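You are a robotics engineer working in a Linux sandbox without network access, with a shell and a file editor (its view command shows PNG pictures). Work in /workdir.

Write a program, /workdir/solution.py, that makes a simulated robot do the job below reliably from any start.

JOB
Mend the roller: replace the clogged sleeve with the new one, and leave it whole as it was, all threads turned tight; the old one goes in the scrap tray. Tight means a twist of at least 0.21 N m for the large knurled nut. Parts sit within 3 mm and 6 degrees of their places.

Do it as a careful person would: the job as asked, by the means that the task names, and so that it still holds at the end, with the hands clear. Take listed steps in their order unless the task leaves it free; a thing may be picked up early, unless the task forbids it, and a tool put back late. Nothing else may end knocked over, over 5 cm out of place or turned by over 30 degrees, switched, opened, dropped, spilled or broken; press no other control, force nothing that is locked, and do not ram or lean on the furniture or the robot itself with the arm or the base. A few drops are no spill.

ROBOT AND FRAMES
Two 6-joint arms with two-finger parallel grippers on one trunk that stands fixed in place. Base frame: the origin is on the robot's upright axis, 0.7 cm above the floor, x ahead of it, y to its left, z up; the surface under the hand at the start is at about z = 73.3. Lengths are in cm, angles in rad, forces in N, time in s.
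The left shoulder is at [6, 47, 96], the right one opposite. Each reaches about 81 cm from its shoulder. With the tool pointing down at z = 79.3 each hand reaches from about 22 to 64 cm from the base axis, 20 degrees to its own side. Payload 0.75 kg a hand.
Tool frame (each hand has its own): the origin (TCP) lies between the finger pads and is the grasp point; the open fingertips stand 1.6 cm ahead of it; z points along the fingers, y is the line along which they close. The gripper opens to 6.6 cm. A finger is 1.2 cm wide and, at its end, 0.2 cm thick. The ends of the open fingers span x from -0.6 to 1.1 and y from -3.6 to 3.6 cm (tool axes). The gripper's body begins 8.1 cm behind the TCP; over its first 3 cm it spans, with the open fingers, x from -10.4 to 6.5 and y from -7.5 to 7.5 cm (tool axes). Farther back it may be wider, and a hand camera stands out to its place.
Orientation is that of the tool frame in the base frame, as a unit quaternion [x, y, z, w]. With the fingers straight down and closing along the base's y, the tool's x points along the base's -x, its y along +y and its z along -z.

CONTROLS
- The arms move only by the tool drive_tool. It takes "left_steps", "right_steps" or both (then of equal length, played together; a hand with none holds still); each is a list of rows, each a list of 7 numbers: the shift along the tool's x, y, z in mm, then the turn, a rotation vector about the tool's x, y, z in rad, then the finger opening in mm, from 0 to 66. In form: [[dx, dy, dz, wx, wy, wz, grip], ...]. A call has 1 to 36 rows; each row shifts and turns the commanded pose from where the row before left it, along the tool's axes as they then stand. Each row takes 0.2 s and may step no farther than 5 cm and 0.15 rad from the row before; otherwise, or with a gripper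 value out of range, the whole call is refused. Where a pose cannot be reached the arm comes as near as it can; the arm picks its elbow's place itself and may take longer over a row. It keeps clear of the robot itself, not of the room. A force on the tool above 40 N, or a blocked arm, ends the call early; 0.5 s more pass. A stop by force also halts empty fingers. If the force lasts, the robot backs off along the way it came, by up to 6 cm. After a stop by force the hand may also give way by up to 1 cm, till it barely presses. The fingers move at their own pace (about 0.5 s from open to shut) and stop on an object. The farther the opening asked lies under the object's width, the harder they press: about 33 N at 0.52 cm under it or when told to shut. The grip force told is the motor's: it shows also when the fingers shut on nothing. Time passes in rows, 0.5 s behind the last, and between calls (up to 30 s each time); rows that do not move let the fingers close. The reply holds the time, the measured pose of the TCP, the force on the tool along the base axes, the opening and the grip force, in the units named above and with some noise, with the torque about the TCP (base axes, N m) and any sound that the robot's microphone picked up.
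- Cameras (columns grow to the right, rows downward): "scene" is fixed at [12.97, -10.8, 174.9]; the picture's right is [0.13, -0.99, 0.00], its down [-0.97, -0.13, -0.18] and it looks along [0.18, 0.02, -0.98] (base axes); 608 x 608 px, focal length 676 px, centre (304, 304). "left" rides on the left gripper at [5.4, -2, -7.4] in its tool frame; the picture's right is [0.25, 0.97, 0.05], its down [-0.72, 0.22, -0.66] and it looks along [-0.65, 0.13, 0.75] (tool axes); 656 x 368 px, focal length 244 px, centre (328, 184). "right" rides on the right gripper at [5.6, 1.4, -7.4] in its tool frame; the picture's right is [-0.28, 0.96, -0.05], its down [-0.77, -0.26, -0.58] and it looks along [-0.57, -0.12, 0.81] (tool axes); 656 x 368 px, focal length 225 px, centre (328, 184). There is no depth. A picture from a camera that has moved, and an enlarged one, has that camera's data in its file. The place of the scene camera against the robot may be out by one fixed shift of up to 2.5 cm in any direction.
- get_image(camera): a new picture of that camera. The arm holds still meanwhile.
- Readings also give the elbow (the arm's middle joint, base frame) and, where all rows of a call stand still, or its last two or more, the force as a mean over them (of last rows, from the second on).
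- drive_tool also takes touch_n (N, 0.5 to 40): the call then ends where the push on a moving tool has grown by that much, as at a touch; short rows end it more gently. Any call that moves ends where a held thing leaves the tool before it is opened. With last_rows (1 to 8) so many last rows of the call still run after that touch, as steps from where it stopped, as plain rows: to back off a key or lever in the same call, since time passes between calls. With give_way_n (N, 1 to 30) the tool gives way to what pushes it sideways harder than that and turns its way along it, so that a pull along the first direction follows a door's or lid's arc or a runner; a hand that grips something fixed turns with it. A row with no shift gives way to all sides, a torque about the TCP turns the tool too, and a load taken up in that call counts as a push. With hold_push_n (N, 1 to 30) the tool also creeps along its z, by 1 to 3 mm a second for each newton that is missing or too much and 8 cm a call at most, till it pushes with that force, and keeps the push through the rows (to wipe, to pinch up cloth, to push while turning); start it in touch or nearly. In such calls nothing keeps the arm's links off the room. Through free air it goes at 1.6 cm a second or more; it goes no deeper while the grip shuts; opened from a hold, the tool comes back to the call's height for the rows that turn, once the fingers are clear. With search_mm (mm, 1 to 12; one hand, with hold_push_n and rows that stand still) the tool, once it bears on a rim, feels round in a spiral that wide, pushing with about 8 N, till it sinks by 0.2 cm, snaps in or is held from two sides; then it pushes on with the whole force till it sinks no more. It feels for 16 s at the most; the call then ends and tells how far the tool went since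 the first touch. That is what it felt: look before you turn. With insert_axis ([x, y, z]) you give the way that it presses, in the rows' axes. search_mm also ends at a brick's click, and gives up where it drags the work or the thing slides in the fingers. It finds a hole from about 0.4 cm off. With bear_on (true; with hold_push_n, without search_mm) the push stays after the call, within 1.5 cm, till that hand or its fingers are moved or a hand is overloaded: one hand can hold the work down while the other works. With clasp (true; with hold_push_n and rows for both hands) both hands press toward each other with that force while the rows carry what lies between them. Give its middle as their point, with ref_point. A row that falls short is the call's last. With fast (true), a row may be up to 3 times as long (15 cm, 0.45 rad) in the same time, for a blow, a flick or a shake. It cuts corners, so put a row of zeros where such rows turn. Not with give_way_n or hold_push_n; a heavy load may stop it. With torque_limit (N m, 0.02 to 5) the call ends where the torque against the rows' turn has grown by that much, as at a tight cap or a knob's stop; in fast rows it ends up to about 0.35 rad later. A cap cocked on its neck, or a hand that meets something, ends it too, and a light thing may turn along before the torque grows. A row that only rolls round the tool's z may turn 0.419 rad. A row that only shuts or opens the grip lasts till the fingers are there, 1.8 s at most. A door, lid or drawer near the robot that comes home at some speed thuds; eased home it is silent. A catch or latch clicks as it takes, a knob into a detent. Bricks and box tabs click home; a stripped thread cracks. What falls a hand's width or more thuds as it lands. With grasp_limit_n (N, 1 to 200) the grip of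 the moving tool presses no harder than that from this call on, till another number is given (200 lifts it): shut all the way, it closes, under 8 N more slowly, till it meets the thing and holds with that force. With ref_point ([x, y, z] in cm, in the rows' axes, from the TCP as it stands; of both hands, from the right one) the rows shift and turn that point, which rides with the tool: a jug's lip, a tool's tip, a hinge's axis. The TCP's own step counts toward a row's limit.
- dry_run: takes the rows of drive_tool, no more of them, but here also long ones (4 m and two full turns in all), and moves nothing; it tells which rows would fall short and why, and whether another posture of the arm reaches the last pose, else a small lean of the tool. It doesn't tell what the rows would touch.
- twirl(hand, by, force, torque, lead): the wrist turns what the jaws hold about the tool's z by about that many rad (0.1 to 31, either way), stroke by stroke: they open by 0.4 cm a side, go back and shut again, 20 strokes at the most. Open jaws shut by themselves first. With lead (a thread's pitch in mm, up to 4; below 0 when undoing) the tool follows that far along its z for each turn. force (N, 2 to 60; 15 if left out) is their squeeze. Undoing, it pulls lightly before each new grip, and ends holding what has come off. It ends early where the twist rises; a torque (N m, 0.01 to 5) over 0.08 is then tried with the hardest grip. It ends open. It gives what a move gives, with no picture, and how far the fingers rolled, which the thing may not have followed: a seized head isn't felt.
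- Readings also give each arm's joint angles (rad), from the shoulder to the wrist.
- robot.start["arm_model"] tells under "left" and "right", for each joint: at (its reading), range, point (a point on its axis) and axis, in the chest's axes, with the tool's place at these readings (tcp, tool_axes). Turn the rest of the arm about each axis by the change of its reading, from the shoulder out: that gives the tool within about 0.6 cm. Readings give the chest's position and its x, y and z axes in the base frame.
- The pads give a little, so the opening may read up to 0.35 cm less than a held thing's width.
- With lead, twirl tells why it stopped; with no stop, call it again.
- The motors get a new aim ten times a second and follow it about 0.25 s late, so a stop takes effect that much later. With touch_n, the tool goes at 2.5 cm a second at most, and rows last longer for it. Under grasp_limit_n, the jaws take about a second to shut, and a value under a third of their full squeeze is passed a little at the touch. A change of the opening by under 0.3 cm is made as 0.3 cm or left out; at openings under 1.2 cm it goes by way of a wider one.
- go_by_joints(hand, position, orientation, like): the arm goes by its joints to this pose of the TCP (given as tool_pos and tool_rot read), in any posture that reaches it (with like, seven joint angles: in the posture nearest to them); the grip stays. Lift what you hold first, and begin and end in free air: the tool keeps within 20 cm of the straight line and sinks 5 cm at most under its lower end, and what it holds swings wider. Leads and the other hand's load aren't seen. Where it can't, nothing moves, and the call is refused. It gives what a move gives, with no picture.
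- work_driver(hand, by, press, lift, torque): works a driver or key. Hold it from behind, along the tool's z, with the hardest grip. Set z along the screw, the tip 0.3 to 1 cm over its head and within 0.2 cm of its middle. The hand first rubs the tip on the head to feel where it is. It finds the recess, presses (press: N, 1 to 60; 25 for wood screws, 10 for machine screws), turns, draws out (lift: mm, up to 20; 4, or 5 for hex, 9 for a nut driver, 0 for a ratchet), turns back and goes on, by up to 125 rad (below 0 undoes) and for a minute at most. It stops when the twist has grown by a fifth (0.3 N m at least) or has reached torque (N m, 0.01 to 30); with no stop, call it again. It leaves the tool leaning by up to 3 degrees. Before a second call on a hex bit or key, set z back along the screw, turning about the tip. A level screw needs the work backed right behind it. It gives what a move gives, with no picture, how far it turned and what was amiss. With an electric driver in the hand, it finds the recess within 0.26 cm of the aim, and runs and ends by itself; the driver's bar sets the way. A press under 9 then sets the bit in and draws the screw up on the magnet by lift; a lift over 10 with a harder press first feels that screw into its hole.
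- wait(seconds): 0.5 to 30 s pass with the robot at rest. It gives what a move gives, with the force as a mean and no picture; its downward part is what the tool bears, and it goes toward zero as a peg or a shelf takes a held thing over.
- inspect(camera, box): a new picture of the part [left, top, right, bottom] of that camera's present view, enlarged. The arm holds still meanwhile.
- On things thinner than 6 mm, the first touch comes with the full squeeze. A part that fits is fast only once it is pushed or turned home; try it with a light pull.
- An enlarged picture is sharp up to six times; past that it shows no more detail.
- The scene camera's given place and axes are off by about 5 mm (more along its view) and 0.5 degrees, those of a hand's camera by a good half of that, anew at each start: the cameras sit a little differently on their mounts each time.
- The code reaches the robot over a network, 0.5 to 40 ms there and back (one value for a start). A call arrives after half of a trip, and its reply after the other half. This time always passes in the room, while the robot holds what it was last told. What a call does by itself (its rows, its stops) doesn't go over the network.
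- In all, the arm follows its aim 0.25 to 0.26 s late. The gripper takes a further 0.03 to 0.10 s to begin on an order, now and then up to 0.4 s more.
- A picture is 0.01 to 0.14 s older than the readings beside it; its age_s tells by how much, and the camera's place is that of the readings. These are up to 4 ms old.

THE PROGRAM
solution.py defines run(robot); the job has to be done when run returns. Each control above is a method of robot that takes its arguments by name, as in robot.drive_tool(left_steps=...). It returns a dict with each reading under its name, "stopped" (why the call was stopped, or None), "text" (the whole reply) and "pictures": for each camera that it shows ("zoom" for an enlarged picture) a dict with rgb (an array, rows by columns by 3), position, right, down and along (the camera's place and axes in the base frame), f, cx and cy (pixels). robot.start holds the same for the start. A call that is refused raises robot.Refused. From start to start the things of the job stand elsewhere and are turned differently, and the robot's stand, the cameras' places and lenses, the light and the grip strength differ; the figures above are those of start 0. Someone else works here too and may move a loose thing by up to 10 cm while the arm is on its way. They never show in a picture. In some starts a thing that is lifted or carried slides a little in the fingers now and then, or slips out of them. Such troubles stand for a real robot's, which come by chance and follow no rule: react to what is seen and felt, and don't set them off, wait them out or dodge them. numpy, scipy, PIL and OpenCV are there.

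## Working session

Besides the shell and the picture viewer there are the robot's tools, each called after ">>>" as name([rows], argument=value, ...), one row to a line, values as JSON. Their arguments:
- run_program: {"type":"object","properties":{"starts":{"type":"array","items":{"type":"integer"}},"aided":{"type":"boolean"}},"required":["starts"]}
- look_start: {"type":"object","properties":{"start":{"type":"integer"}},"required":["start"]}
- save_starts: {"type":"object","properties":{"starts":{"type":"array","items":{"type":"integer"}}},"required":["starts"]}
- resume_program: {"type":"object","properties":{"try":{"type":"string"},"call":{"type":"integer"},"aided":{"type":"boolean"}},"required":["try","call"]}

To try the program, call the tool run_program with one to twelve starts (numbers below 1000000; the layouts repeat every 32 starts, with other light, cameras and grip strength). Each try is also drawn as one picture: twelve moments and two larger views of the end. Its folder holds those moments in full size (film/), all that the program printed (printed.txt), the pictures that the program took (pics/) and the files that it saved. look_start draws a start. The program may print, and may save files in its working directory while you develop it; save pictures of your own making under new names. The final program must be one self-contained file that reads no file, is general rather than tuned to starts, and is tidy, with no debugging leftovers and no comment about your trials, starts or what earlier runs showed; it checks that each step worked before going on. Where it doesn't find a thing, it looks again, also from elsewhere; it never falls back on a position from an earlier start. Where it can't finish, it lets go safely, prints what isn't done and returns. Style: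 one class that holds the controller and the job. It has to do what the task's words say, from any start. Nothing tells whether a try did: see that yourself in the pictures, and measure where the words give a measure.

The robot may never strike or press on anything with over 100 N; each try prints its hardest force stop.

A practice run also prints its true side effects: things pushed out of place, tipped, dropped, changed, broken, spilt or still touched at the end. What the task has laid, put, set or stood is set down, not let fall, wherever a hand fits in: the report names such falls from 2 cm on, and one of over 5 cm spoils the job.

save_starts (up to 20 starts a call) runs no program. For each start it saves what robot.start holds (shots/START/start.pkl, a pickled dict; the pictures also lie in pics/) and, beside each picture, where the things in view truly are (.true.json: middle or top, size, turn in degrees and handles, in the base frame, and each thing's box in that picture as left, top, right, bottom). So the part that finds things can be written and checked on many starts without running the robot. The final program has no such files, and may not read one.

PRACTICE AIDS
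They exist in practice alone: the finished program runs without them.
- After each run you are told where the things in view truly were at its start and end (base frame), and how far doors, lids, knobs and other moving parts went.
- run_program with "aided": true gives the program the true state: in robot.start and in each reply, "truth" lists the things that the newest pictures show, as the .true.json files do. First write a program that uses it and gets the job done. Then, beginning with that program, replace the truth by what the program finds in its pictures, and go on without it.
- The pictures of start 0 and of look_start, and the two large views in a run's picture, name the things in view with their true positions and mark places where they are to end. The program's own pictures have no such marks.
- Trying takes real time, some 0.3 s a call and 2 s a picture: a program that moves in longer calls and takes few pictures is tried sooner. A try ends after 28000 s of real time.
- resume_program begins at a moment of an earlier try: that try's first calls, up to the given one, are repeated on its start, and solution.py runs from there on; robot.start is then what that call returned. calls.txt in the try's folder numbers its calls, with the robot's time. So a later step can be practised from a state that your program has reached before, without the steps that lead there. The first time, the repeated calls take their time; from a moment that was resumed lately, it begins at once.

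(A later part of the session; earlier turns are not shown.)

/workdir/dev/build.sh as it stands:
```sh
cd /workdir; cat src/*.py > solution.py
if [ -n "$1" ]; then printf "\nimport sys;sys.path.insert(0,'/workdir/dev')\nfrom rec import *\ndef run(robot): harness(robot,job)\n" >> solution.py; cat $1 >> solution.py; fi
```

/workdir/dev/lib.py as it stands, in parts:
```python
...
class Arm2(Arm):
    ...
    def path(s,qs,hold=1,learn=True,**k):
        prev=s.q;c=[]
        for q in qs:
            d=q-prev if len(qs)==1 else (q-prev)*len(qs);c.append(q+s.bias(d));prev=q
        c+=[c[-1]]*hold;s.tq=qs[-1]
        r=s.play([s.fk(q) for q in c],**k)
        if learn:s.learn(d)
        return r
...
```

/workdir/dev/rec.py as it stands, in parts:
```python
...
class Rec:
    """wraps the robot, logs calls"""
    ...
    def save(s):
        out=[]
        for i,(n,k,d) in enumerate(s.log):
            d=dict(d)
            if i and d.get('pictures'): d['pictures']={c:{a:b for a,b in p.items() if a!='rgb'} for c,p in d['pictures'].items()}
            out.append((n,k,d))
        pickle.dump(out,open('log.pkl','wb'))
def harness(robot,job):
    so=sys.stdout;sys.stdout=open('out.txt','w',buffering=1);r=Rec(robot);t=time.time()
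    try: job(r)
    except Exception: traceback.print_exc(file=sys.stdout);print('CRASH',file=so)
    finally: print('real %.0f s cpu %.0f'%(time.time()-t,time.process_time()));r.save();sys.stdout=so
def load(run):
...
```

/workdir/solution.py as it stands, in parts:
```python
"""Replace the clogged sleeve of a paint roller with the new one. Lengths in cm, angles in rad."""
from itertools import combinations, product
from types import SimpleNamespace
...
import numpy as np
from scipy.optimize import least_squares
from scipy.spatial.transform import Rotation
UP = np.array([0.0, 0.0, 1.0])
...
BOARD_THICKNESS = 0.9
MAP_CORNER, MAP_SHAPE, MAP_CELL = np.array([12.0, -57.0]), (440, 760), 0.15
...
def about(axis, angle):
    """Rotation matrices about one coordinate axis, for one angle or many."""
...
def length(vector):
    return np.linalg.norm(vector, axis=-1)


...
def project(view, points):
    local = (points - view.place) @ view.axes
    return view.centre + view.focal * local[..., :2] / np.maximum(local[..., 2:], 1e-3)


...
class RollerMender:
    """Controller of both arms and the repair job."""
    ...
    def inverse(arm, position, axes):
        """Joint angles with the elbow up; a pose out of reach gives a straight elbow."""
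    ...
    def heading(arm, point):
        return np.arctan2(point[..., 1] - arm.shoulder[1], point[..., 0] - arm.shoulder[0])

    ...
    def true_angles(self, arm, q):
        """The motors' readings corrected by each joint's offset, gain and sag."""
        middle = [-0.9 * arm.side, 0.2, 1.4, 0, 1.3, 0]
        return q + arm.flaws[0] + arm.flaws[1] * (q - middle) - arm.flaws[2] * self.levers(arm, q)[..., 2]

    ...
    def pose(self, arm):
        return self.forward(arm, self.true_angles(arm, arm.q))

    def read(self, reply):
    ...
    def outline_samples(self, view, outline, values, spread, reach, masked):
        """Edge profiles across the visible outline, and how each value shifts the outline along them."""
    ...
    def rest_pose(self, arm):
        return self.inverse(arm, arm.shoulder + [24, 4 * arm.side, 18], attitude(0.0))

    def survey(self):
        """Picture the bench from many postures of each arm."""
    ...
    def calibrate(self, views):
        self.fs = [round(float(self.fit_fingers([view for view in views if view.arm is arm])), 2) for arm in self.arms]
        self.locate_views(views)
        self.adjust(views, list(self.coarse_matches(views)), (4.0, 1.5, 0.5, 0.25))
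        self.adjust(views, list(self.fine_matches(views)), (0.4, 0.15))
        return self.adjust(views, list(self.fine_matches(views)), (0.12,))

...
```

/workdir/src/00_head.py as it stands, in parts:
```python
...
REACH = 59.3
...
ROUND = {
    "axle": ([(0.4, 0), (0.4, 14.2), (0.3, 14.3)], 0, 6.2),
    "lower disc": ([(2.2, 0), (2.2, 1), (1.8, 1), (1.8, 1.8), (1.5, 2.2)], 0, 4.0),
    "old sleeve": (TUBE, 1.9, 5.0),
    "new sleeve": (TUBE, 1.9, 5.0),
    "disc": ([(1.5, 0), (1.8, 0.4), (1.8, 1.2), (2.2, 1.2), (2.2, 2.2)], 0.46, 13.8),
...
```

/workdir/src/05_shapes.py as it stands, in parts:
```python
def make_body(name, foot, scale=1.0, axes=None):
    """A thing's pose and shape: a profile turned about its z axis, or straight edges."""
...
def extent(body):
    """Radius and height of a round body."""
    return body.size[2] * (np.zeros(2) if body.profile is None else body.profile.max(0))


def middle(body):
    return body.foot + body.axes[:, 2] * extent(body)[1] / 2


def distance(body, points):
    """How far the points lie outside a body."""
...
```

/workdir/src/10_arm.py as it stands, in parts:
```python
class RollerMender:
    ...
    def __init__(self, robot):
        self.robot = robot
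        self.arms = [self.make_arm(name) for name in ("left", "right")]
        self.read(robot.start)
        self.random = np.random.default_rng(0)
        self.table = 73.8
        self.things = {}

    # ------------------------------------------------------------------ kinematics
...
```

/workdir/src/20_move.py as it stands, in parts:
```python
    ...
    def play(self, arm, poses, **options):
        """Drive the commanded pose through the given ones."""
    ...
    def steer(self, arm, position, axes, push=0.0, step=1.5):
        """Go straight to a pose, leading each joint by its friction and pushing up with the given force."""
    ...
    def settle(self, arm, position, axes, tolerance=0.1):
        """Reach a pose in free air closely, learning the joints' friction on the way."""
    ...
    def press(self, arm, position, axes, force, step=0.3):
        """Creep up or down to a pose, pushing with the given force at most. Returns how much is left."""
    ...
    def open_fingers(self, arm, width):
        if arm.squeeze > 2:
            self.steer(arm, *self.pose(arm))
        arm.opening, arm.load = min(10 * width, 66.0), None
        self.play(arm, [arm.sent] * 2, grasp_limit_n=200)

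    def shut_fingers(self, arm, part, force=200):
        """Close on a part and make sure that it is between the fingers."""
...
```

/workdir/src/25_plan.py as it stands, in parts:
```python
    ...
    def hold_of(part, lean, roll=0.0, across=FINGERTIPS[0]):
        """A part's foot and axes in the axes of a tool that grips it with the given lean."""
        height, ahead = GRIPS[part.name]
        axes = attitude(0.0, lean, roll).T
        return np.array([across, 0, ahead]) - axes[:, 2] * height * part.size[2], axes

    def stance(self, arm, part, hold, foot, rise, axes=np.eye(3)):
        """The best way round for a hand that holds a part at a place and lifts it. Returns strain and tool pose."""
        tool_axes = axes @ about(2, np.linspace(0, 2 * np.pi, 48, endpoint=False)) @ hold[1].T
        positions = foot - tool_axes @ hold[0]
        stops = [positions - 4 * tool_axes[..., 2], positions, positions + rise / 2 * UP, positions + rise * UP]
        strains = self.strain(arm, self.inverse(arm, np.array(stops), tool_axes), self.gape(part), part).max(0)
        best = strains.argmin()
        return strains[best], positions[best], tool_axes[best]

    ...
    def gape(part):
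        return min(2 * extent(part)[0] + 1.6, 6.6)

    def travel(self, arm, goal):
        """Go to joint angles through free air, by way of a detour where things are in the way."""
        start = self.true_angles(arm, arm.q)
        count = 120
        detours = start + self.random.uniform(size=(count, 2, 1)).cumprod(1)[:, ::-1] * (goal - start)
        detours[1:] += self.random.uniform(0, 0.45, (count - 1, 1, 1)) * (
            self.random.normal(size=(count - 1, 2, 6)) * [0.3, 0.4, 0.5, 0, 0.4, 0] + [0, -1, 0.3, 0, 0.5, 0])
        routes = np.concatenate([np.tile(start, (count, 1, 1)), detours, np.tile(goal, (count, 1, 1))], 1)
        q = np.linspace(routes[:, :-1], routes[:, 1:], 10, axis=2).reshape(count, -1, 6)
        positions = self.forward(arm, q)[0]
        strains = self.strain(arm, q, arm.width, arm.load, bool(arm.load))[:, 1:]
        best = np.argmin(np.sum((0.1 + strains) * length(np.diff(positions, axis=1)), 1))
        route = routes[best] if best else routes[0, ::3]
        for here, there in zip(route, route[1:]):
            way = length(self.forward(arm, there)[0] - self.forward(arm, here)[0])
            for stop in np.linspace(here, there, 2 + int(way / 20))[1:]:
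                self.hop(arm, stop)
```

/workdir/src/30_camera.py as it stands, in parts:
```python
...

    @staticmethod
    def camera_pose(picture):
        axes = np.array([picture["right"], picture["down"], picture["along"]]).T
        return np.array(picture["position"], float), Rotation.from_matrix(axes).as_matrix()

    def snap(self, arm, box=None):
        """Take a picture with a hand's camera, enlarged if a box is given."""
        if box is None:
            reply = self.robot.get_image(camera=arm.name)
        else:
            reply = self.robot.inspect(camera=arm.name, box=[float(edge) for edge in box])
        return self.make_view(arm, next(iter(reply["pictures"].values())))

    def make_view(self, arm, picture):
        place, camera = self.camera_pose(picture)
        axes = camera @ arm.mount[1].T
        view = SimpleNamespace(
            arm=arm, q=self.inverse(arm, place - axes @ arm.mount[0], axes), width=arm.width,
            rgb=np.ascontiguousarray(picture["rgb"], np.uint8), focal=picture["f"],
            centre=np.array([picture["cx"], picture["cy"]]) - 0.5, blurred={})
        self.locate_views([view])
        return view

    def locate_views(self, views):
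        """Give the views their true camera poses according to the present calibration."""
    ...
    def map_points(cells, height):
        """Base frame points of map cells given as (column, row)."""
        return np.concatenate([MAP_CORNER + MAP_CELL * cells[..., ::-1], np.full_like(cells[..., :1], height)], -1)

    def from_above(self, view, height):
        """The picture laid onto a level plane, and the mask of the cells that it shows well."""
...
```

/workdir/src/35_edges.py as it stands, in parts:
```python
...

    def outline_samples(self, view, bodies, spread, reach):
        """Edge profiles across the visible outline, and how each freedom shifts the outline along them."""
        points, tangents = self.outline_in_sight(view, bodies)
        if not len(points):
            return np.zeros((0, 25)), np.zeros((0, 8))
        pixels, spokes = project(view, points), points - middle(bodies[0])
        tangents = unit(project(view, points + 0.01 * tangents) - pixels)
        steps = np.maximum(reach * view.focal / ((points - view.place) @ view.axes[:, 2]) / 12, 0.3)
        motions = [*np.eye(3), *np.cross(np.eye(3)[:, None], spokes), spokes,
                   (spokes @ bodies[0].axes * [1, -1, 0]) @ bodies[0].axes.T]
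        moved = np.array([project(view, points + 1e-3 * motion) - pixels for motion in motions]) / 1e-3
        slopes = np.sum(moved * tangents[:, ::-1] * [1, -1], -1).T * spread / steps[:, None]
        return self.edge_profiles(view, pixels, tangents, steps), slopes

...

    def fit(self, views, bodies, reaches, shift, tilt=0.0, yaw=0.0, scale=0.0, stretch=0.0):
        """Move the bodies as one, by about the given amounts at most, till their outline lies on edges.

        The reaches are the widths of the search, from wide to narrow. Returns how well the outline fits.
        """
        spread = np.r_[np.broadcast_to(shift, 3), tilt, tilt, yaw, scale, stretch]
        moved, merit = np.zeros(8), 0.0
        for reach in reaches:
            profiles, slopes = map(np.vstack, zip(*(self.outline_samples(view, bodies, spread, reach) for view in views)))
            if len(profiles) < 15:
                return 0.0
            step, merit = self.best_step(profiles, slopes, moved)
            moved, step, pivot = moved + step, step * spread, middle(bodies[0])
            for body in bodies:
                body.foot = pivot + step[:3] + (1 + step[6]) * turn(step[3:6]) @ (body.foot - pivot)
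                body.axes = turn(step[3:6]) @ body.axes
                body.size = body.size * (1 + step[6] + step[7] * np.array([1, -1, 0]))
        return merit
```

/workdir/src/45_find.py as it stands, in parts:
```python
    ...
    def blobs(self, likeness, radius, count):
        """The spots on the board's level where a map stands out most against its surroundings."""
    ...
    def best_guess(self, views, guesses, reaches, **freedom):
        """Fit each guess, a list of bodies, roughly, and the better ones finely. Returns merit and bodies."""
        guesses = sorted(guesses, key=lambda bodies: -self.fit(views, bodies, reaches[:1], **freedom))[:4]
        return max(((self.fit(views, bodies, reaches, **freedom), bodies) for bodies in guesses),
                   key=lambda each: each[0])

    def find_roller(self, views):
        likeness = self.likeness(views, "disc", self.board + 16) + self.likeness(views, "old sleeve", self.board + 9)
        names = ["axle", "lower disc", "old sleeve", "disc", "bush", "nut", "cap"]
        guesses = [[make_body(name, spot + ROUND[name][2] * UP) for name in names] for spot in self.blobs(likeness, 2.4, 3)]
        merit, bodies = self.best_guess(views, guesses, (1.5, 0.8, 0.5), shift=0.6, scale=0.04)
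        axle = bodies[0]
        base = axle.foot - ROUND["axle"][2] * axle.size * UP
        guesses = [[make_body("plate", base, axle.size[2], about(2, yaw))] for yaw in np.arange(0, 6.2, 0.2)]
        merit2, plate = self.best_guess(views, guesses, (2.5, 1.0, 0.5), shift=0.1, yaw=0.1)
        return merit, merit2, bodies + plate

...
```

```bash
cd /workdir && python - <<'E'
import sys;sys.path.insert(0,'dev');from ed import sub
sub('00','from itertools','from copy import copy\nfrom itertools')
sub('35','def outline_samples(self, view, bodies, spread, reach):','def outline_samples(self, view, bodies, freedoms, reach):')
sub('35','.T * spread / steps','.T @ freedoms / steps')
sub('35','shift, tilt=0.0, yaw=0.0, scale=0.0, stretch=0.0):','shift, spin=(0, 0, 0), scale=0.0, stretch=0.0, axes=np.eye(3)):')
sub('35','spread = np.r_[np.broadcast_to(shift, 3), tilt, tilt, yaw, scale, stretch]','freedoms = block_diag(axes * shift, axes * spin, scale, stretch)')
sub('35','''            profiles, slopes = map(np.vstack, zip(*(self.outline_samples(view, bodies, spread, reach) for view in views)))
''','''            samples = [self.outline_samples(view, bodies, freedoms, reach) for view in views]
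            profiles, slopes = map(np.vstack, zip(*samples))
''')
sub('35','step * spread, middle','freedoms @ step, middle')
sub('00','from scipy.optimize','from scipy.linalg import block_diag\nfrom scipy.optimize')
sub('10','''        self.things = {}
''','''        self.board = self.table + BOARD_THICKNESS
        self.things, self.spots = {}, []
        self.stack = ["old sleeve", "disc", "bush", "nut", "cap"]
        self.nut = "tight"
        self.scrapped = False
''')
s=open('src/30_camera.py').read();i=s.index('    def snap');j=s.index('    def make_view')
open('src/30_camera.py','w').write(s[:i]+'''    def snap(self, arm, point=None, radius=0.0):
        """Take a picture with a hand's camera, enlarged around a point if one is given."""
        self.read(self.robot.wait(seconds=0.5))
        if point is None:
            return self.make_view(arm, self.robot.get_image(camera=arm.name)["pictures"][arm.name])
        view = self.make_view(arm, self.robot.start["pictures"][arm.name])
        view.q = arm.q
        self.locate_views([view])
        size = np.array(view.rgb.shape[1::-1])
        half = size * np.clip(view.focal * radius / length(point - view.place) / size[1], 0.1, 0.49)
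        centre = project(view, point).clip(half, size - half)
        reply = self.robot.inspect(camera=arm.name, box=np.rint([*centre - half, *centre + half]).tolist())
        return self.make_view(arm, reply["pictures"]["zoom"])

'''+s[j:])
s=open('src/45_find.py').read();i=s.index('    def find_roller')
open('src/45_find.py','w').write(s[:i]+'''    def accept(self, merit, bodies, least):
        """Take over fitted poses if the fit is good enough."""
        if merit >= least:
            for body in bodies:
                vars(self.things.setdefault(body.name, body)).update(vars(body))
        return merit >= least

    def find_frame(self, views):
        likeness = self.likeness(views, "disc", self.board + 16) + self.likeness(views, "old sleeve", self.board + 9)
        guesses = [[make_body(name, spot + ROUND[name][2] * UP) for name in ["axle", "lower disc", *self.stack]]
                   for spot in self.blobs(likeness, 2.4, 3)]
        merit, roller = self.best_guess(views, guesses, (1.5, 0.8, 0.5), shift=0.6, scale=0.04)
        scale = roller[0].size[2]
        base = roller[0].foot - ROUND["axle"][2] * scale * UP
        guesses = [[make_body("plate", base, scale, about(2, yaw))] for yaw in np.arange(0, 6.2, 0.2)]
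        plate = self.best_guess(views, guesses, (2.5, 1.0, 0.5), shift=0.0, spin=0.1 * UP)[1]
        return self.accept(merit, roller + plate, 0.1)

    def find_tray(self, views):
        sizes = dict(scale=0.04, stretch=0.04)
        spots = self.blobs(self.likeness(views, "tray", self.board + 1), 6.0, 4)
        guesses = [[make_body("tray", spot, axes=about(2, yaw))] for spot in spots for yaw in np.arange(0, 3.1, 0.39)]
        rough = self.best_guess(views, guesses, (2.5, 1.2, 0.7), shift=(1, 1, 0), spin=0.2 * UP, **sizes)[1][0]
        guesses = [[make_body("tray", rough.foot + [x, y, 0], axes=about(2, yaw) @ rough.axes)]
                   for x, y, yaw in product(range(-2, 3), range(-2, 3), (0, np.pi / 2))]
        return self.accept(*self.best_guess(views, guesses, (1.1, 0.7, 0.7), shift=(0.5, 0.5, 0.1), spin=0.02 * UP,
                                            **sizes), 0.15)

    def find_part(self, views, name):
        likeness = sum(self.likeness(views, name, self.board + height) for height in (3, 8))
        guesses = [[make_body(name, spot, self.things["axle"].size[2])] for spot in self.blobs(likeness, 2.7, 3)]
        return self.accept(*self.best_guess(views, guesses, (2.0, 0.8, 0.5), shift=(1, 1, 0.3)), 0.15)

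    def find_spots(self, views):
        """Places on the bare board, where parts can be set down."""
        pictures, shown = map(np.array, zip(*(self.from_above(view, self.board) for view in views)))
        mosaic = np.ma.median(np.ma.array(pictures, mask=np.repeat(shown[..., None] == 0, 3, -1)), 0).filled(0)
        level = cv2.GaussianBlur(np.log(mosaic + 10), (0, 0), 2)
        points = self.map_points(np.dstack(np.indices(MAP_SHAPE, float)[::-1]), self.board)
        gaps = distance(self.things["plate"], points)
        change = level - np.median(level[(gaps > 2) & (gaps < 7)], 0)
        shade = change.mean(-1)
        bare = (np.abs(shade) < 0.25) & (length(change - shade[..., None]) < 0.08)
        room = cv2.distanceTransform(bare.astype(np.uint8), cv2.DIST_L2, 5) * MAP_CELL
        self.spots = points[::13, ::13][((room > 3) & (gaps < 16))[::13, ::13]]

    # ------------------------------------------------------------------ close looks

    def frame(self):
        return [self.things[name] for name in ["axle", "lower disc", "plate", *self.stack]]

    def seat(self, name):
        """Where a part's foot belongs, and how far it rises to be clear of the axle."""
        axle = self.things["axle"]
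        height = (ROUND[name][2] - ROUND["axle"][2]) * axle.size[2]
        return axle.foot + height * UP, extent(axle)[1] - height + 1.2

    def track(self, views, bodies, **freedom):
        """Fit bodies that are about where they were thought to be."""
        tries = [[copy(body) for body in bodies] for _ in range(3)]
        merits = [self.fit(views, each, (reach, 0.3, 0.2), **freedom) for each, reach in zip(tries, (1.4, 0.8, 0.4))]
        return self.accept(max(merits), tries[np.argmax(merits)], 0.1)

    def observe(self, arm, part):
        """Look closely at a part or at the frame that it sits on."""
        radius, height = extent(part)
        mounted = part.name in self.stack
        view = self.snap(arm, part.foot + 0.8 * height * part.axes[:, 2], radius + 3)
        if not self.track([view], self.frame() if mounted else [part], shift=0.4):
            raise RuntimeError(f"the {part.name} is not where it was")
        if mounted and part.name == "nut":
            self.fit([view], [part], (0.4, 0.2), shift=0.3 * UP)
        return view

    def check_hold(self, arm):
        """See how the load sits in the fingers."""
        part = arm.load
        view = self.snap(arm, middle(part), length(extent(part)) + 1.5)
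        position, axes = view.tool
        if not self.track([view], [part], shift=(0.3, 0.02, 0.3), spin=(0, 0.05, 0), axes=axes):
            raise RuntimeError(f"the {part.name} sits askew in the fingers")
        arm.hold = (part.foot - position) @ axes, axes.T @ part.axes
        return view

''')
sub('25','positions - 4 * tool_axes[..., 2]','positions - self.stand_off(part) * tool_axes[..., 2]')
sub('25','''    def travel(''','''    @staticmethod
    def stand_off(part):
        return 3.2 + 0.3 * extent(part)[1]

    def choose_grip(self, part, ends):
        """The arm and the hold that suit all the places (foot, rise, axes) that a part is to be at."""
        slant = 0.4 if "sleeve" in part.name else 0.0
        options = [(arm, self.hold_of(part, lean), 3 * (lean - slant) ** 2 + 0.1 * (arm is not self.active))
                   for arm in self.arms for lean in np.arange(0, 1.25, 0.1)]
        return min(options, key=lambda each: each[2] + sum(self.stance(each[0], part, each[1], *end)[0] for end in ends))[:2]

    def choose_spot(self, arm, near):
        """A free place on the board where the arm can set its load down."""
        part = arm.load
        room = np.min([distance(body, self.spots + UP / 2) for body in self.things.values() if body is not part], 0)
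        costs = np.exp(extent(part)[0] + 2 - room) + 0.02 * length((self.spots - near)[:, :2])
        return self.spots[min(np.argsort(costs)[:60],
                              key=lambda k: costs[k] + self.stance(arm, part, arm.hold, self.spots[k], 5)[0])]

    def travel(''')
sub('10','''        self.scrapped = False
''','''        self.scrapped = False
        self.active = None
''')
E
cat > src/60_job.py <<'E'
    # ------------------------------------------------------------------ handling parts

    def use(self, arm):
        """Only one arm is over the board at a time."""
        if self.active and self.active is not arm:
            self.travel(self.active, self.rest_pose(self.active))
        self.active = arm

    def approach(self, arm, part, hold, rise):
        """Bring the open fingers in front of a part and look at it. Returns the tool's axes."""
        self.use(arm)
        self.open_fingers(arm, 6.6)
        _, position, axes = self.stance(arm, part, hold, part.foot, rise, part.axes)
        self.travel(arm, self.inverse(arm, position - self.stand_off(part) * axes[:, 2], axes))
        self.observe(arm, part)
        return axes

    def pick_up(self, part, *ends):
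        """Take a part off the axle or the board, with a grip that also suits the other places given."""
        mounted = part.name in self.stack
        rise = self.seat(part.name)[1] if mounted else 4.0
        arm, hold = self.choose_grip(part, [(part.foot, rise, part.axes), *ends])
        axes = self.approach(arm, part, hold, rise)
        self.settle(arm, part.foot - axes @ hold[0] - (self.stand_off(part) - 2) * axes[:, 2], axes, 0.15)
        self.observe(arm, part)
        position = part.foot - axes @ hold[0]
        arm.opening = 10 * self.gape(part)
        self.settle(arm, position + 0.6 * UP, axes)
        self.press(arm, position, axes, 5)
        self.shut_fingers(arm, part)
        arm.load, arm.hold = part, ((part.foot - self.pose(arm)[0]) @ axes * [1, 0, 1], hold[1])
        if mounted:
            if self.press(arm, position + 1.5 * UP, axes, 35 if part.name == "cap" else 15) > 0.4:
                raise RuntimeError(f"the {part.name} does not come off")
            self.press(arm, position + rise * UP, axes, 10, step=0.3 + rise / 12)
            self.stack.pop()
        else:
            self.steer(arm, position + rise * UP, axes, step=0.7)
        self.check_hold(arm)
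        return arm

    def hover(self, arm, foot, rise):
        """Carry the load to a height over a place, and see how it sits then."""
        _, position, axes = self.stance(arm, arm.load, arm.hold, foot, rise)
        self.travel(arm, self.inverse(arm, position + rise * UP, axes))
        return self.check_hold(arm)

    def upright(self, arm, foot):
        """The tool's pose that holds the load upright with its foot at a place."""
        axes = Rotation.align_vectors(UP, arm.load.axes[:, 2])[0].as_matrix() @ self.pose(arm)[1]
        return foot - axes @ arm.hold[0], axes

    def let_go(self, arm):
        part = arm.load
        self.open_fingers(arm, self.gape(part))
        part.axes = np.eye(3)
        position, axes = self.pose(arm)
        self.steer(arm, position - self.stand_off(part) * axes[:, 2], axes, step=0.7)

    def set_down(self, arm, foot):
        self.hover(arm, foot, 4.5)
        position, axes = self.upright(arm, foot)
        self.settle(arm, position + 1.2 * UP, axes, 0.2)
        if abs(self.press(arm, position - 1.5 * UP, axes, 7.5) - 1.5) > 1.2:
            raise RuntimeError(f"there is no level place under the {arm.load.name}")
        self.let_go(arm)

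    # ------------------------------------------------------------------ the nut

    def nut_pose(self, arm, roll):
        """The tool around the nut, as upright as the arm's reach allows."""
        nut = self.things["nut"]
        for lean in np.arange(0, 0.25, 0.01):
            hold = self.hold_of(nut, lean, roll, 0.0)
            axes = about(2, self.heading(arm, nut.foot)) @ hold[1].T
            position = nut.foot - axes @ hold[0]
            if length(position - arm.tool * axes[:, 2] - arm.shoulder) < REACH:
                break
        return position, axes

    def roll(self, arm, angle, **options):
        """Turn the tool about its own axis."""
        position, axes = arm.sent
        angles = np.linspace(0, angle, 2 + int(abs(angle) / 0.145))[1:]
        return self.play(arm, [(position, axes @ spin) for spin in about(2, angles)], **options)

    def reach_nut(self):
        nut = self.things["nut"]
        arm = min(self.arms, key=lambda each: length(nut.foot - each.shoulder))
        self.approach(arm, nut, self.hold_of(nut, 0.3), 0)
        self.settle(arm, *self.nut_pose(arm, 0), 0.3)
        return arm, nut

    def grip_nut(self, arm, roll, force):
        nut = self.things["nut"]
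        self.roll(arm, roll - arm.q[5])
        self.observe(arm, nut)
        self.settle(arm, *self.nut_pose(arm, self.true_angles(arm, arm.q)[5]), 0.06)
        self.shut_fingers(arm, nut, force)

    def leave_nut(self, arm):
        nut = self.things["nut"]
        self.open_fingers(arm, self.gape(nut))
        self.roll(arm, -arm.q[5])
        _, position, axes = self.stance(arm, nut, self.hold_of(nut, 0.3), nut.foot, 0)
        self.steer(arm, position - self.stand_off(nut) * axes[:, 2], axes)

    def unscrew(self):
        arm, nut = self.reach_nut()
        for stroke in range(20):
            self.grip_nut(arm, 2.6, 12 if stroke % 8 else 200)
            self.roll(arm, -5.2)
            position, axes = self.pose(arm)
            if self.press(arm, position + 0.6 * UP, axes, 5) < 0.2:
                self.press(arm, position, axes, 2.5)
                self.nut = "free"
                break
            self.open_fingers(arm, self.gape(nut))
        self.leave_nut(arm)
        if self.nut != "free":
            raise RuntimeError("the nut does not come off its thread")

    def twist_home(self, arm):
        """Turn the nut on in small steps with the hardest grip. Returns whether it is tight."""
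        self.roll(arm, -1.8 - arm.q[5])
        idle = []
        for _ in range(4):
            self.roll(arm, 0.1)
            idle.append(arm.torque[2])
        self.grip_nut(arm, -1.3, 200)
        for _ in range(36):
            self.roll(arm, 0.1)
            if arm.torque[2] - np.median(idle) > 0.3:
                return True
        return False

    def screw_on(self):
        arm, nut = self.reach_nut()
        for _ in range(20):
            self.grip_nut(arm, -2.6, 12)
            near = nut.foot[2] - self.seat("nut")[0][2] < 0.08
            if not near:
                near = self.roll(arm, 5.2, torque_limit=0.1)["stopped"]
            self.open_fingers(arm, self.gape(nut))
            if near and self.twist_home(arm):
                self.nut = "tight"
                break
            self.open_fingers(arm, self.gape(nut))
        self.leave_nut(arm)
        if self.nut != "tight":
            raise RuntimeError("the nut does not turn tight")

    # ------------------------------------------------------------------ the job

    def look_over(self):
        views = self.survey()
        self.calibrate(views)
        self.board = self.table + BOARD_THICKNESS
        self.find_frame(views)
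        self.board = self.things["plate"].foot[2]
        self.find_part(views, "new sleeve")
        self.find_tray(views)
        self.find_spots(views)

    def measure_roller(self):
        """Find the roller's size by close looks from three sides."""
        cap = self.things["cap"]
        arm, hold = self.choose_grip(cap, [(cap.foot, 0)])
        self.approach(arm, cap, hold, 0)
        views = []
        for angle in (-2.1, 4.2, -2.1):
            self.roll(arm, angle)
            views.append(self.snap(arm, self.things["bush"].foot, 5))
        self.track(views, self.frame(), shift=0.3, scale=0.02)
        self.fit(views, [self.things["nut"]], (0.4, 0.2), shift=0.2 * UP)
        self.fit(views, self.frame(), (0.2, 0.15), shift=0.1, scale=0.01)
        self.things["new sleeve"].size = cap.size

    def take_off(self, name):
        arm = self.pick_up(self.things[name])
        self.set_down(arm, self.choose_spot(arm, self.things["plate"].foot))

    def scrap(self):
        sleeve, foot = self.things["old sleeve"], self.things["tray"].foot + 0.45 * UP
        arm = self.pick_up(sleeve, (foot, 4.5))
        self.set_down(arm, foot)
        self.scrapped = True

    def put_on(self, name):
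        part = self.things[name]
        arm = self.pick_up(part, self.seat(name))
        seat, rise = self.seat(name)
        self.hover(arm, seat, rise + 1.5)
        sleeve = "sleeve" in name
        pitch = 0.3 if sleeve else 0.15
        for offset in [0, *(pitch * about(2, np.arange(6) * np.pi / 3)[..., 0])]:
            self.settle(arm, *self.upright(arm, seat + rise * UP), 0.3)
            view = self.check_hold(arm)
            self.track([view], self.frame(), shift=0.4)
            seat, rise = self.seat(name)
            position, axes = self.upright(arm, seat + offset)
            self.settle(arm, position + (rise - 0.7) * UP, axes, 0.06)
            left = self.press(arm, position - 0.5 * UP, axes, 32 if name == "cap" else 7.5) - 0.5
            if left < (1.5 if name == "nut" else 0.4):
                break
            self.press(arm, position + rise * UP, axes, 15, step=0.3 + rise / 12)
        else:
            raise RuntimeError(f"the {name} does not go on")
        self.let_go(arm)
        part.foot = seat + left * UP * (name == "nut")
        self.stack.append(name)
        self.open_fingers(arm, 6.6)
        self.observe(arm, part)

    def next_step(self):
        """Do the next thing that is left to do. Returns whether there was any."""
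        order = ["new sleeve", "disc", "bush", "nut", "cap"]
        top = self.stack[-1] if self.stack else None
        if not self.scrapped:
            if top == "nut" and self.nut != "free":
                self.unscrew()
            elif top in order:
                self.take_off(top)
            else:
                self.scrap()
        elif top == "nut" and self.nut != "tight":
            self.screw_on()
        elif self.stack != order:
            self.put_on(order[len(self.stack)])
        else:
            return False
        return True

    def mend(self):
        self.look_over()
        self.measure_roller()
        while self.next_step():
            pass
        self.use(None)
E
cat > dev/jm.py <<'E'
def job(r):
    import spy
    spy.install(globals(),r)
    m=RollerMender(r);m.mend();print('DONE',r.t);print('DONE',file=r.so)
E
cat > dev/spy.py <<'E'
import numpy as np,pickle,copy,types,os
def short(x):
    if isinstance(x,types.SimpleNamespace):return getattr(x,'name','view')
    if isinstance(x,np.ndarray):return str(x.round(2)) if x.ndim==1 and len(x)<7 else ''
    if isinstance(x,(float,np.floating)):return '%.2f'%x
    if isinstance(x,(list,tuple)):return '('+' '.join(filter(None,map(short,x[:3])))+')'
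    if isinstance(x,dict):return str(x.get('stopped') or '')
    return '' if x is None else str(x)
def install(G,r):
    C=G['RollerMender'];depth=[0];r.fits=[];r.states={}
    def wrap(n,head=False,extra=None):
        if not hasattr(C,n):return
        f=getattr(C,n)
        def g(m,*a,**k):
            i=len(r.log);A=' '.join(filter(None,map(short,a)));pad=' '*depth[0]
            if head:print(f'{pad}>{n} {A} #{i} t{r.t}')
            pre=extra and extra(m,*a,**k)
            depth[0]+=1
            try:o=f(m,*a,**k)
            except Exception as e:print(f'{pad}{n} RAISED {e}');raise
            finally:depth[0]-=1
            if not head:print(f'{pad}{n} {A} ={short(o)} #{i}+{len(r.log)-i}',pre() if pre else '')
            return o
        setattr(C,n,g)
    for n in 'look_over measure_roller take_off scrap put_on unscrew screw_on twist_home recover search check_roller'.split():wrap(n,True)
    def pos(m,arm,p,axes,*a,**k):return lambda:'e%s F%s w%.2f'%(((m.pose(arm)[0]-p)*10).round(1),arm.force.round(0),arm.width)
    wrap('settle',extra=pos);wrap('press',extra=pos)
    wrap('shut_fingers',extra=lambda m,arm,*a:lambda:'w%.2f %.0fN'%(arm.width,arm.squeeze))
    wrap('roll',extra=lambda m,arm,*a,**k:lambda:'q%.2f T%.2f w%.2f'%(arm.q[5],arm.torque[2],arm.width))
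    def hold(m,arm,*a,**k):
        h=arm.hold;return lambda:'d%s tilt%s'%(((arm.hold[0]-h[0])*10).round(1),np.degrees(G['turn_vector'](arm.hold[1]@h[1].T)).round(1))
    wrap('check_hold',extra=hold)
    def acc(m,merit,bodies,*a,**k):
        b=bodies[0];o=m.things.get(b.name);s='d%s'%((b.foot-o.foot)*10).round(1) if o else str(b.foot)
        return lambda:s+' s%.3f'%b.size[2]
    wrap('accept',extra=acc)
    for n in 'choose_grip choose_spot'.split():wrap(n)
    f=C.fit
    def fit(m,views,bodies,*a,**k):
        o=f(m,views,bodies,*a,**k)
        if len(views)<8:r.fits.append(dict(views=[getattr(v,'i',0) for v in views],bodies=[copy.copy(b) for b in bodies],things={n:copy.copy(b) for n,b in m.things.items()},merit=o))
        return o
    C.fit=fit
    sn=C.snap
    def snap(m,*a,**k):
        v=sn(m,*a,**k);v.i=len(r.log)-1;r.cal=(m.table,[(x.flaws,x.camera_shift,x.camera_turn) for x in m.arms]);r.states[v.i]=dict(things={n:copy.copy(b) for n,b in m.things.items()},stack=list(m.stack),board=m.board,load=v.arm.load and v.arm.load.name);return v
    C.snap=snap
E
python - <<'E'
import sys;sys.path.insert(0,'dev');from ed import sub
sub('dev/rec.py',"        pickle.dump(out,open('log.pkl','wb'))\n","        pickle.dump(out,open('log.pkl','wb'))\n        if 'cal' in vars(s):pickle.dump(s.cal,open('cal.pkl','wb'));pickle.dump((s.fits,s.states),open('fits.pkl','wb'))\n")
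sub('dev/rec.py',"r=Rec(robot);","r=Rec(robot);r.so=so;")
E
sh dev/build.sh dev/jm.py; python -m pyflakes solution.py 2>&1 | head; python -c "import ast;ast.parse(open('solution.py').read())"
```

```text
python3.13: No module named pyflakes
```

>>> run_program(starts=[4,0,15], aided=true)

```text
start 4: the program ran to its end; ended at 329 s after 234 calls; force stops 0; side effects: rl nut is still touched; picture: runs/025_start4/film.png
truly, at the start (base frame, cm): new sleeve middle [48.0, -21.4, 80.2], turned -70.0 degrees; blue end disc middle [40.5, -9.8, 89.8], turned -88.0 degrees; steel bush middle [40.5, -9.8, 91.5], turned -88.0 degrees; large knurled nut middle [40.5, -9.8, 93.0], turned -88.0 degrees; black tip cap middle [40.5, -9.8, 95.3], turned -88.0 degrees; clogged sleeve middle [40.5, -9.8, 85.1], turned -88.0 degrees; scrap top [28.2, -28.0, 75.8], turned 176.0 degrees; paint roller frame middle [40.2, -2.3, 85.3], turned -88.0 degrees; scrap tray middle [28.2, -28.0, 76.7], turned 176.0 degrees; roller job board middle [35.6, -9.1, 75.0], turned -93.0 degrees
truly, at the end (base frame, cm): new sleeve middle [48.0, -21.4, 80.2], turned -70.0 degrees; blue end disc middle [39.8, -9.7, 90.2], turned -90.0 degrees; steel bush middle [39.8, -9.6, 91.9], turned -90.0 degrees; large knurled nut middle [39.8, -9.6, 93.9], turned 27.0 degrees; black tip cap middle [29.3, -4.7, 76.3], turned -146.0 degrees; clogged sleeve middle [39.8, -9.8, 85.5], turned -90.0 degrees; scrap top [28.2, -28.0, 75.8], turned 176.0 degrees; paint roller frame middle [39.8, -2.3, 85.6], turned -90.0 degrees; roller job board middle [35.6, -9.1, 75.0], turned -93.0 degrees; scrap tray middle [28.2, -28.0, 76.7], turned 176.0 degrees; roller leaflet middle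 [69.5, -11.3, 87.8], turned -106.0 degrees
CRASH

start 0: the program ran to its end; ended at 298 s after 223 calls; force stops 0; side effects: rl nut is still touched; picture: runs/025_start0/film.png
truly, at the start (base frame, cm): new sleeve middle [39.5, -22.4, 79.1], turned -85.0 degrees; blue end disc middle [37.2, -2.4, 88.6], turned -86.0 degrees; steel bush middle [37.2, -2.4, 90.2], turned -86.0 degrees; large knurled nut middle [37.2, -2.4, 92.0], turned 149.0 degrees; black tip cap middle [37.2, -2.4, 94.1], turned -86.0 degrees; clogged sleeve middle [37.2, -2.4, 83.9], turned -86.0 degrees; scrap top [26.4, -21.8, 74.7], turned 86.0 degrees; paint roller frame middle [36.7, 5.1, 84.1], turned -86.0 degrees; scrap tray middle [26.4, -21.8, 75.5], turned 86.0 degrees; roller job board middle [34.2, -5.0, 73.8], turned -93.0 degrees; roller leaflet middle [68.9, -6.6, 86.6], turned -79.0 degrees
truly, at the end (base frame, cm): new sleeve middle [39.5, -22.4, 79.1], turned -85.0 degrees; blue end disc middle [37.2, -2.4, 88.6], turned -86.0 degrees; steel bush middle [37.2, -2.4, 90.3], turned -86.0 degrees; large knurled nut middle [37.2, -2.4, 92.4], turned -48.0 degrees; black tip cap middle [24.7, -2.3, 75.1], turned -70.0 degrees; clogged sleeve middle [37.2, -2.4, 83.9], turned -86.0 degrees; scrap top [26.4, -21.8, 74.7], turned 86.0 degrees; paint roller frame middle [36.7, 5.0, 84.2], turned -86.0 degrees; roller job board middle [34.2, -5.0, 73.8], turned -93.0 degrees; scrap tray middle [26.4, -21.8, 75.5], turned 86.0 degrees; roller leaflet middle [68.9, -6.6, 86.6], turned -79.0 degrees
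CRASH

start 15: the program ran to its end; ended at 1097 s after 899 calls; force stops 0; side effects: none; picture: runs/025_start15/film.png
truly, at the start (base frame, cm): new sleeve middle [45.1, -21.4, 80.8], turned -49.0 degrees; blue end disc middle [39.1, -0.3, 91.1], turned -81.0 degrees; steel bush middle [39.1, -0.3, 92.9], turned -81.0 degrees; large knurled nut middle [39.1, -0.3, 94.7], turned 174.0 degrees; black tip cap middle [39.1, -0.3, 97.0], turned -81.0 degrees; clogged sleeve middle [39.1, -0.3, 86.0], turned -81.0 degrees; scrap top [30.1, -16.7, 76.0], turned 99.0 degrees; paint roller frame middle [37.8, 7.7, 86.3], turned -81.0 degrees; scrap tray middle [30.1, -16.7, 76.7], turned 99.0 degrees; roller job board middle [36.4, 0.5, 75.1], turned -86.0 degrees
truly, at the end (base frame, cm): blue end disc middle [39.2, -0.3, 80.9], turned -80.0 degrees; new sleeve middle [39.2, -0.3, 86.0], turned -153.0 degrees; blue end disc middle [39.2, -0.3, 91.1], turned -74.0 degrees; steel bush middle [39.2, -0.3, 92.9], turned -86.0 degrees; large knurled nut middle [39.1, -0.3, 94.6], turned 28.0 degrees; black tip cap middle [39.1, -0.3, 97.0], turned -80.0 degrees; clogged sleeve middle [30.1, -17.0, 81.2], turned 157.0 degrees; scrap top [30.1, -16.6, 76.0], turned 99.0 degrees
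DONE
```

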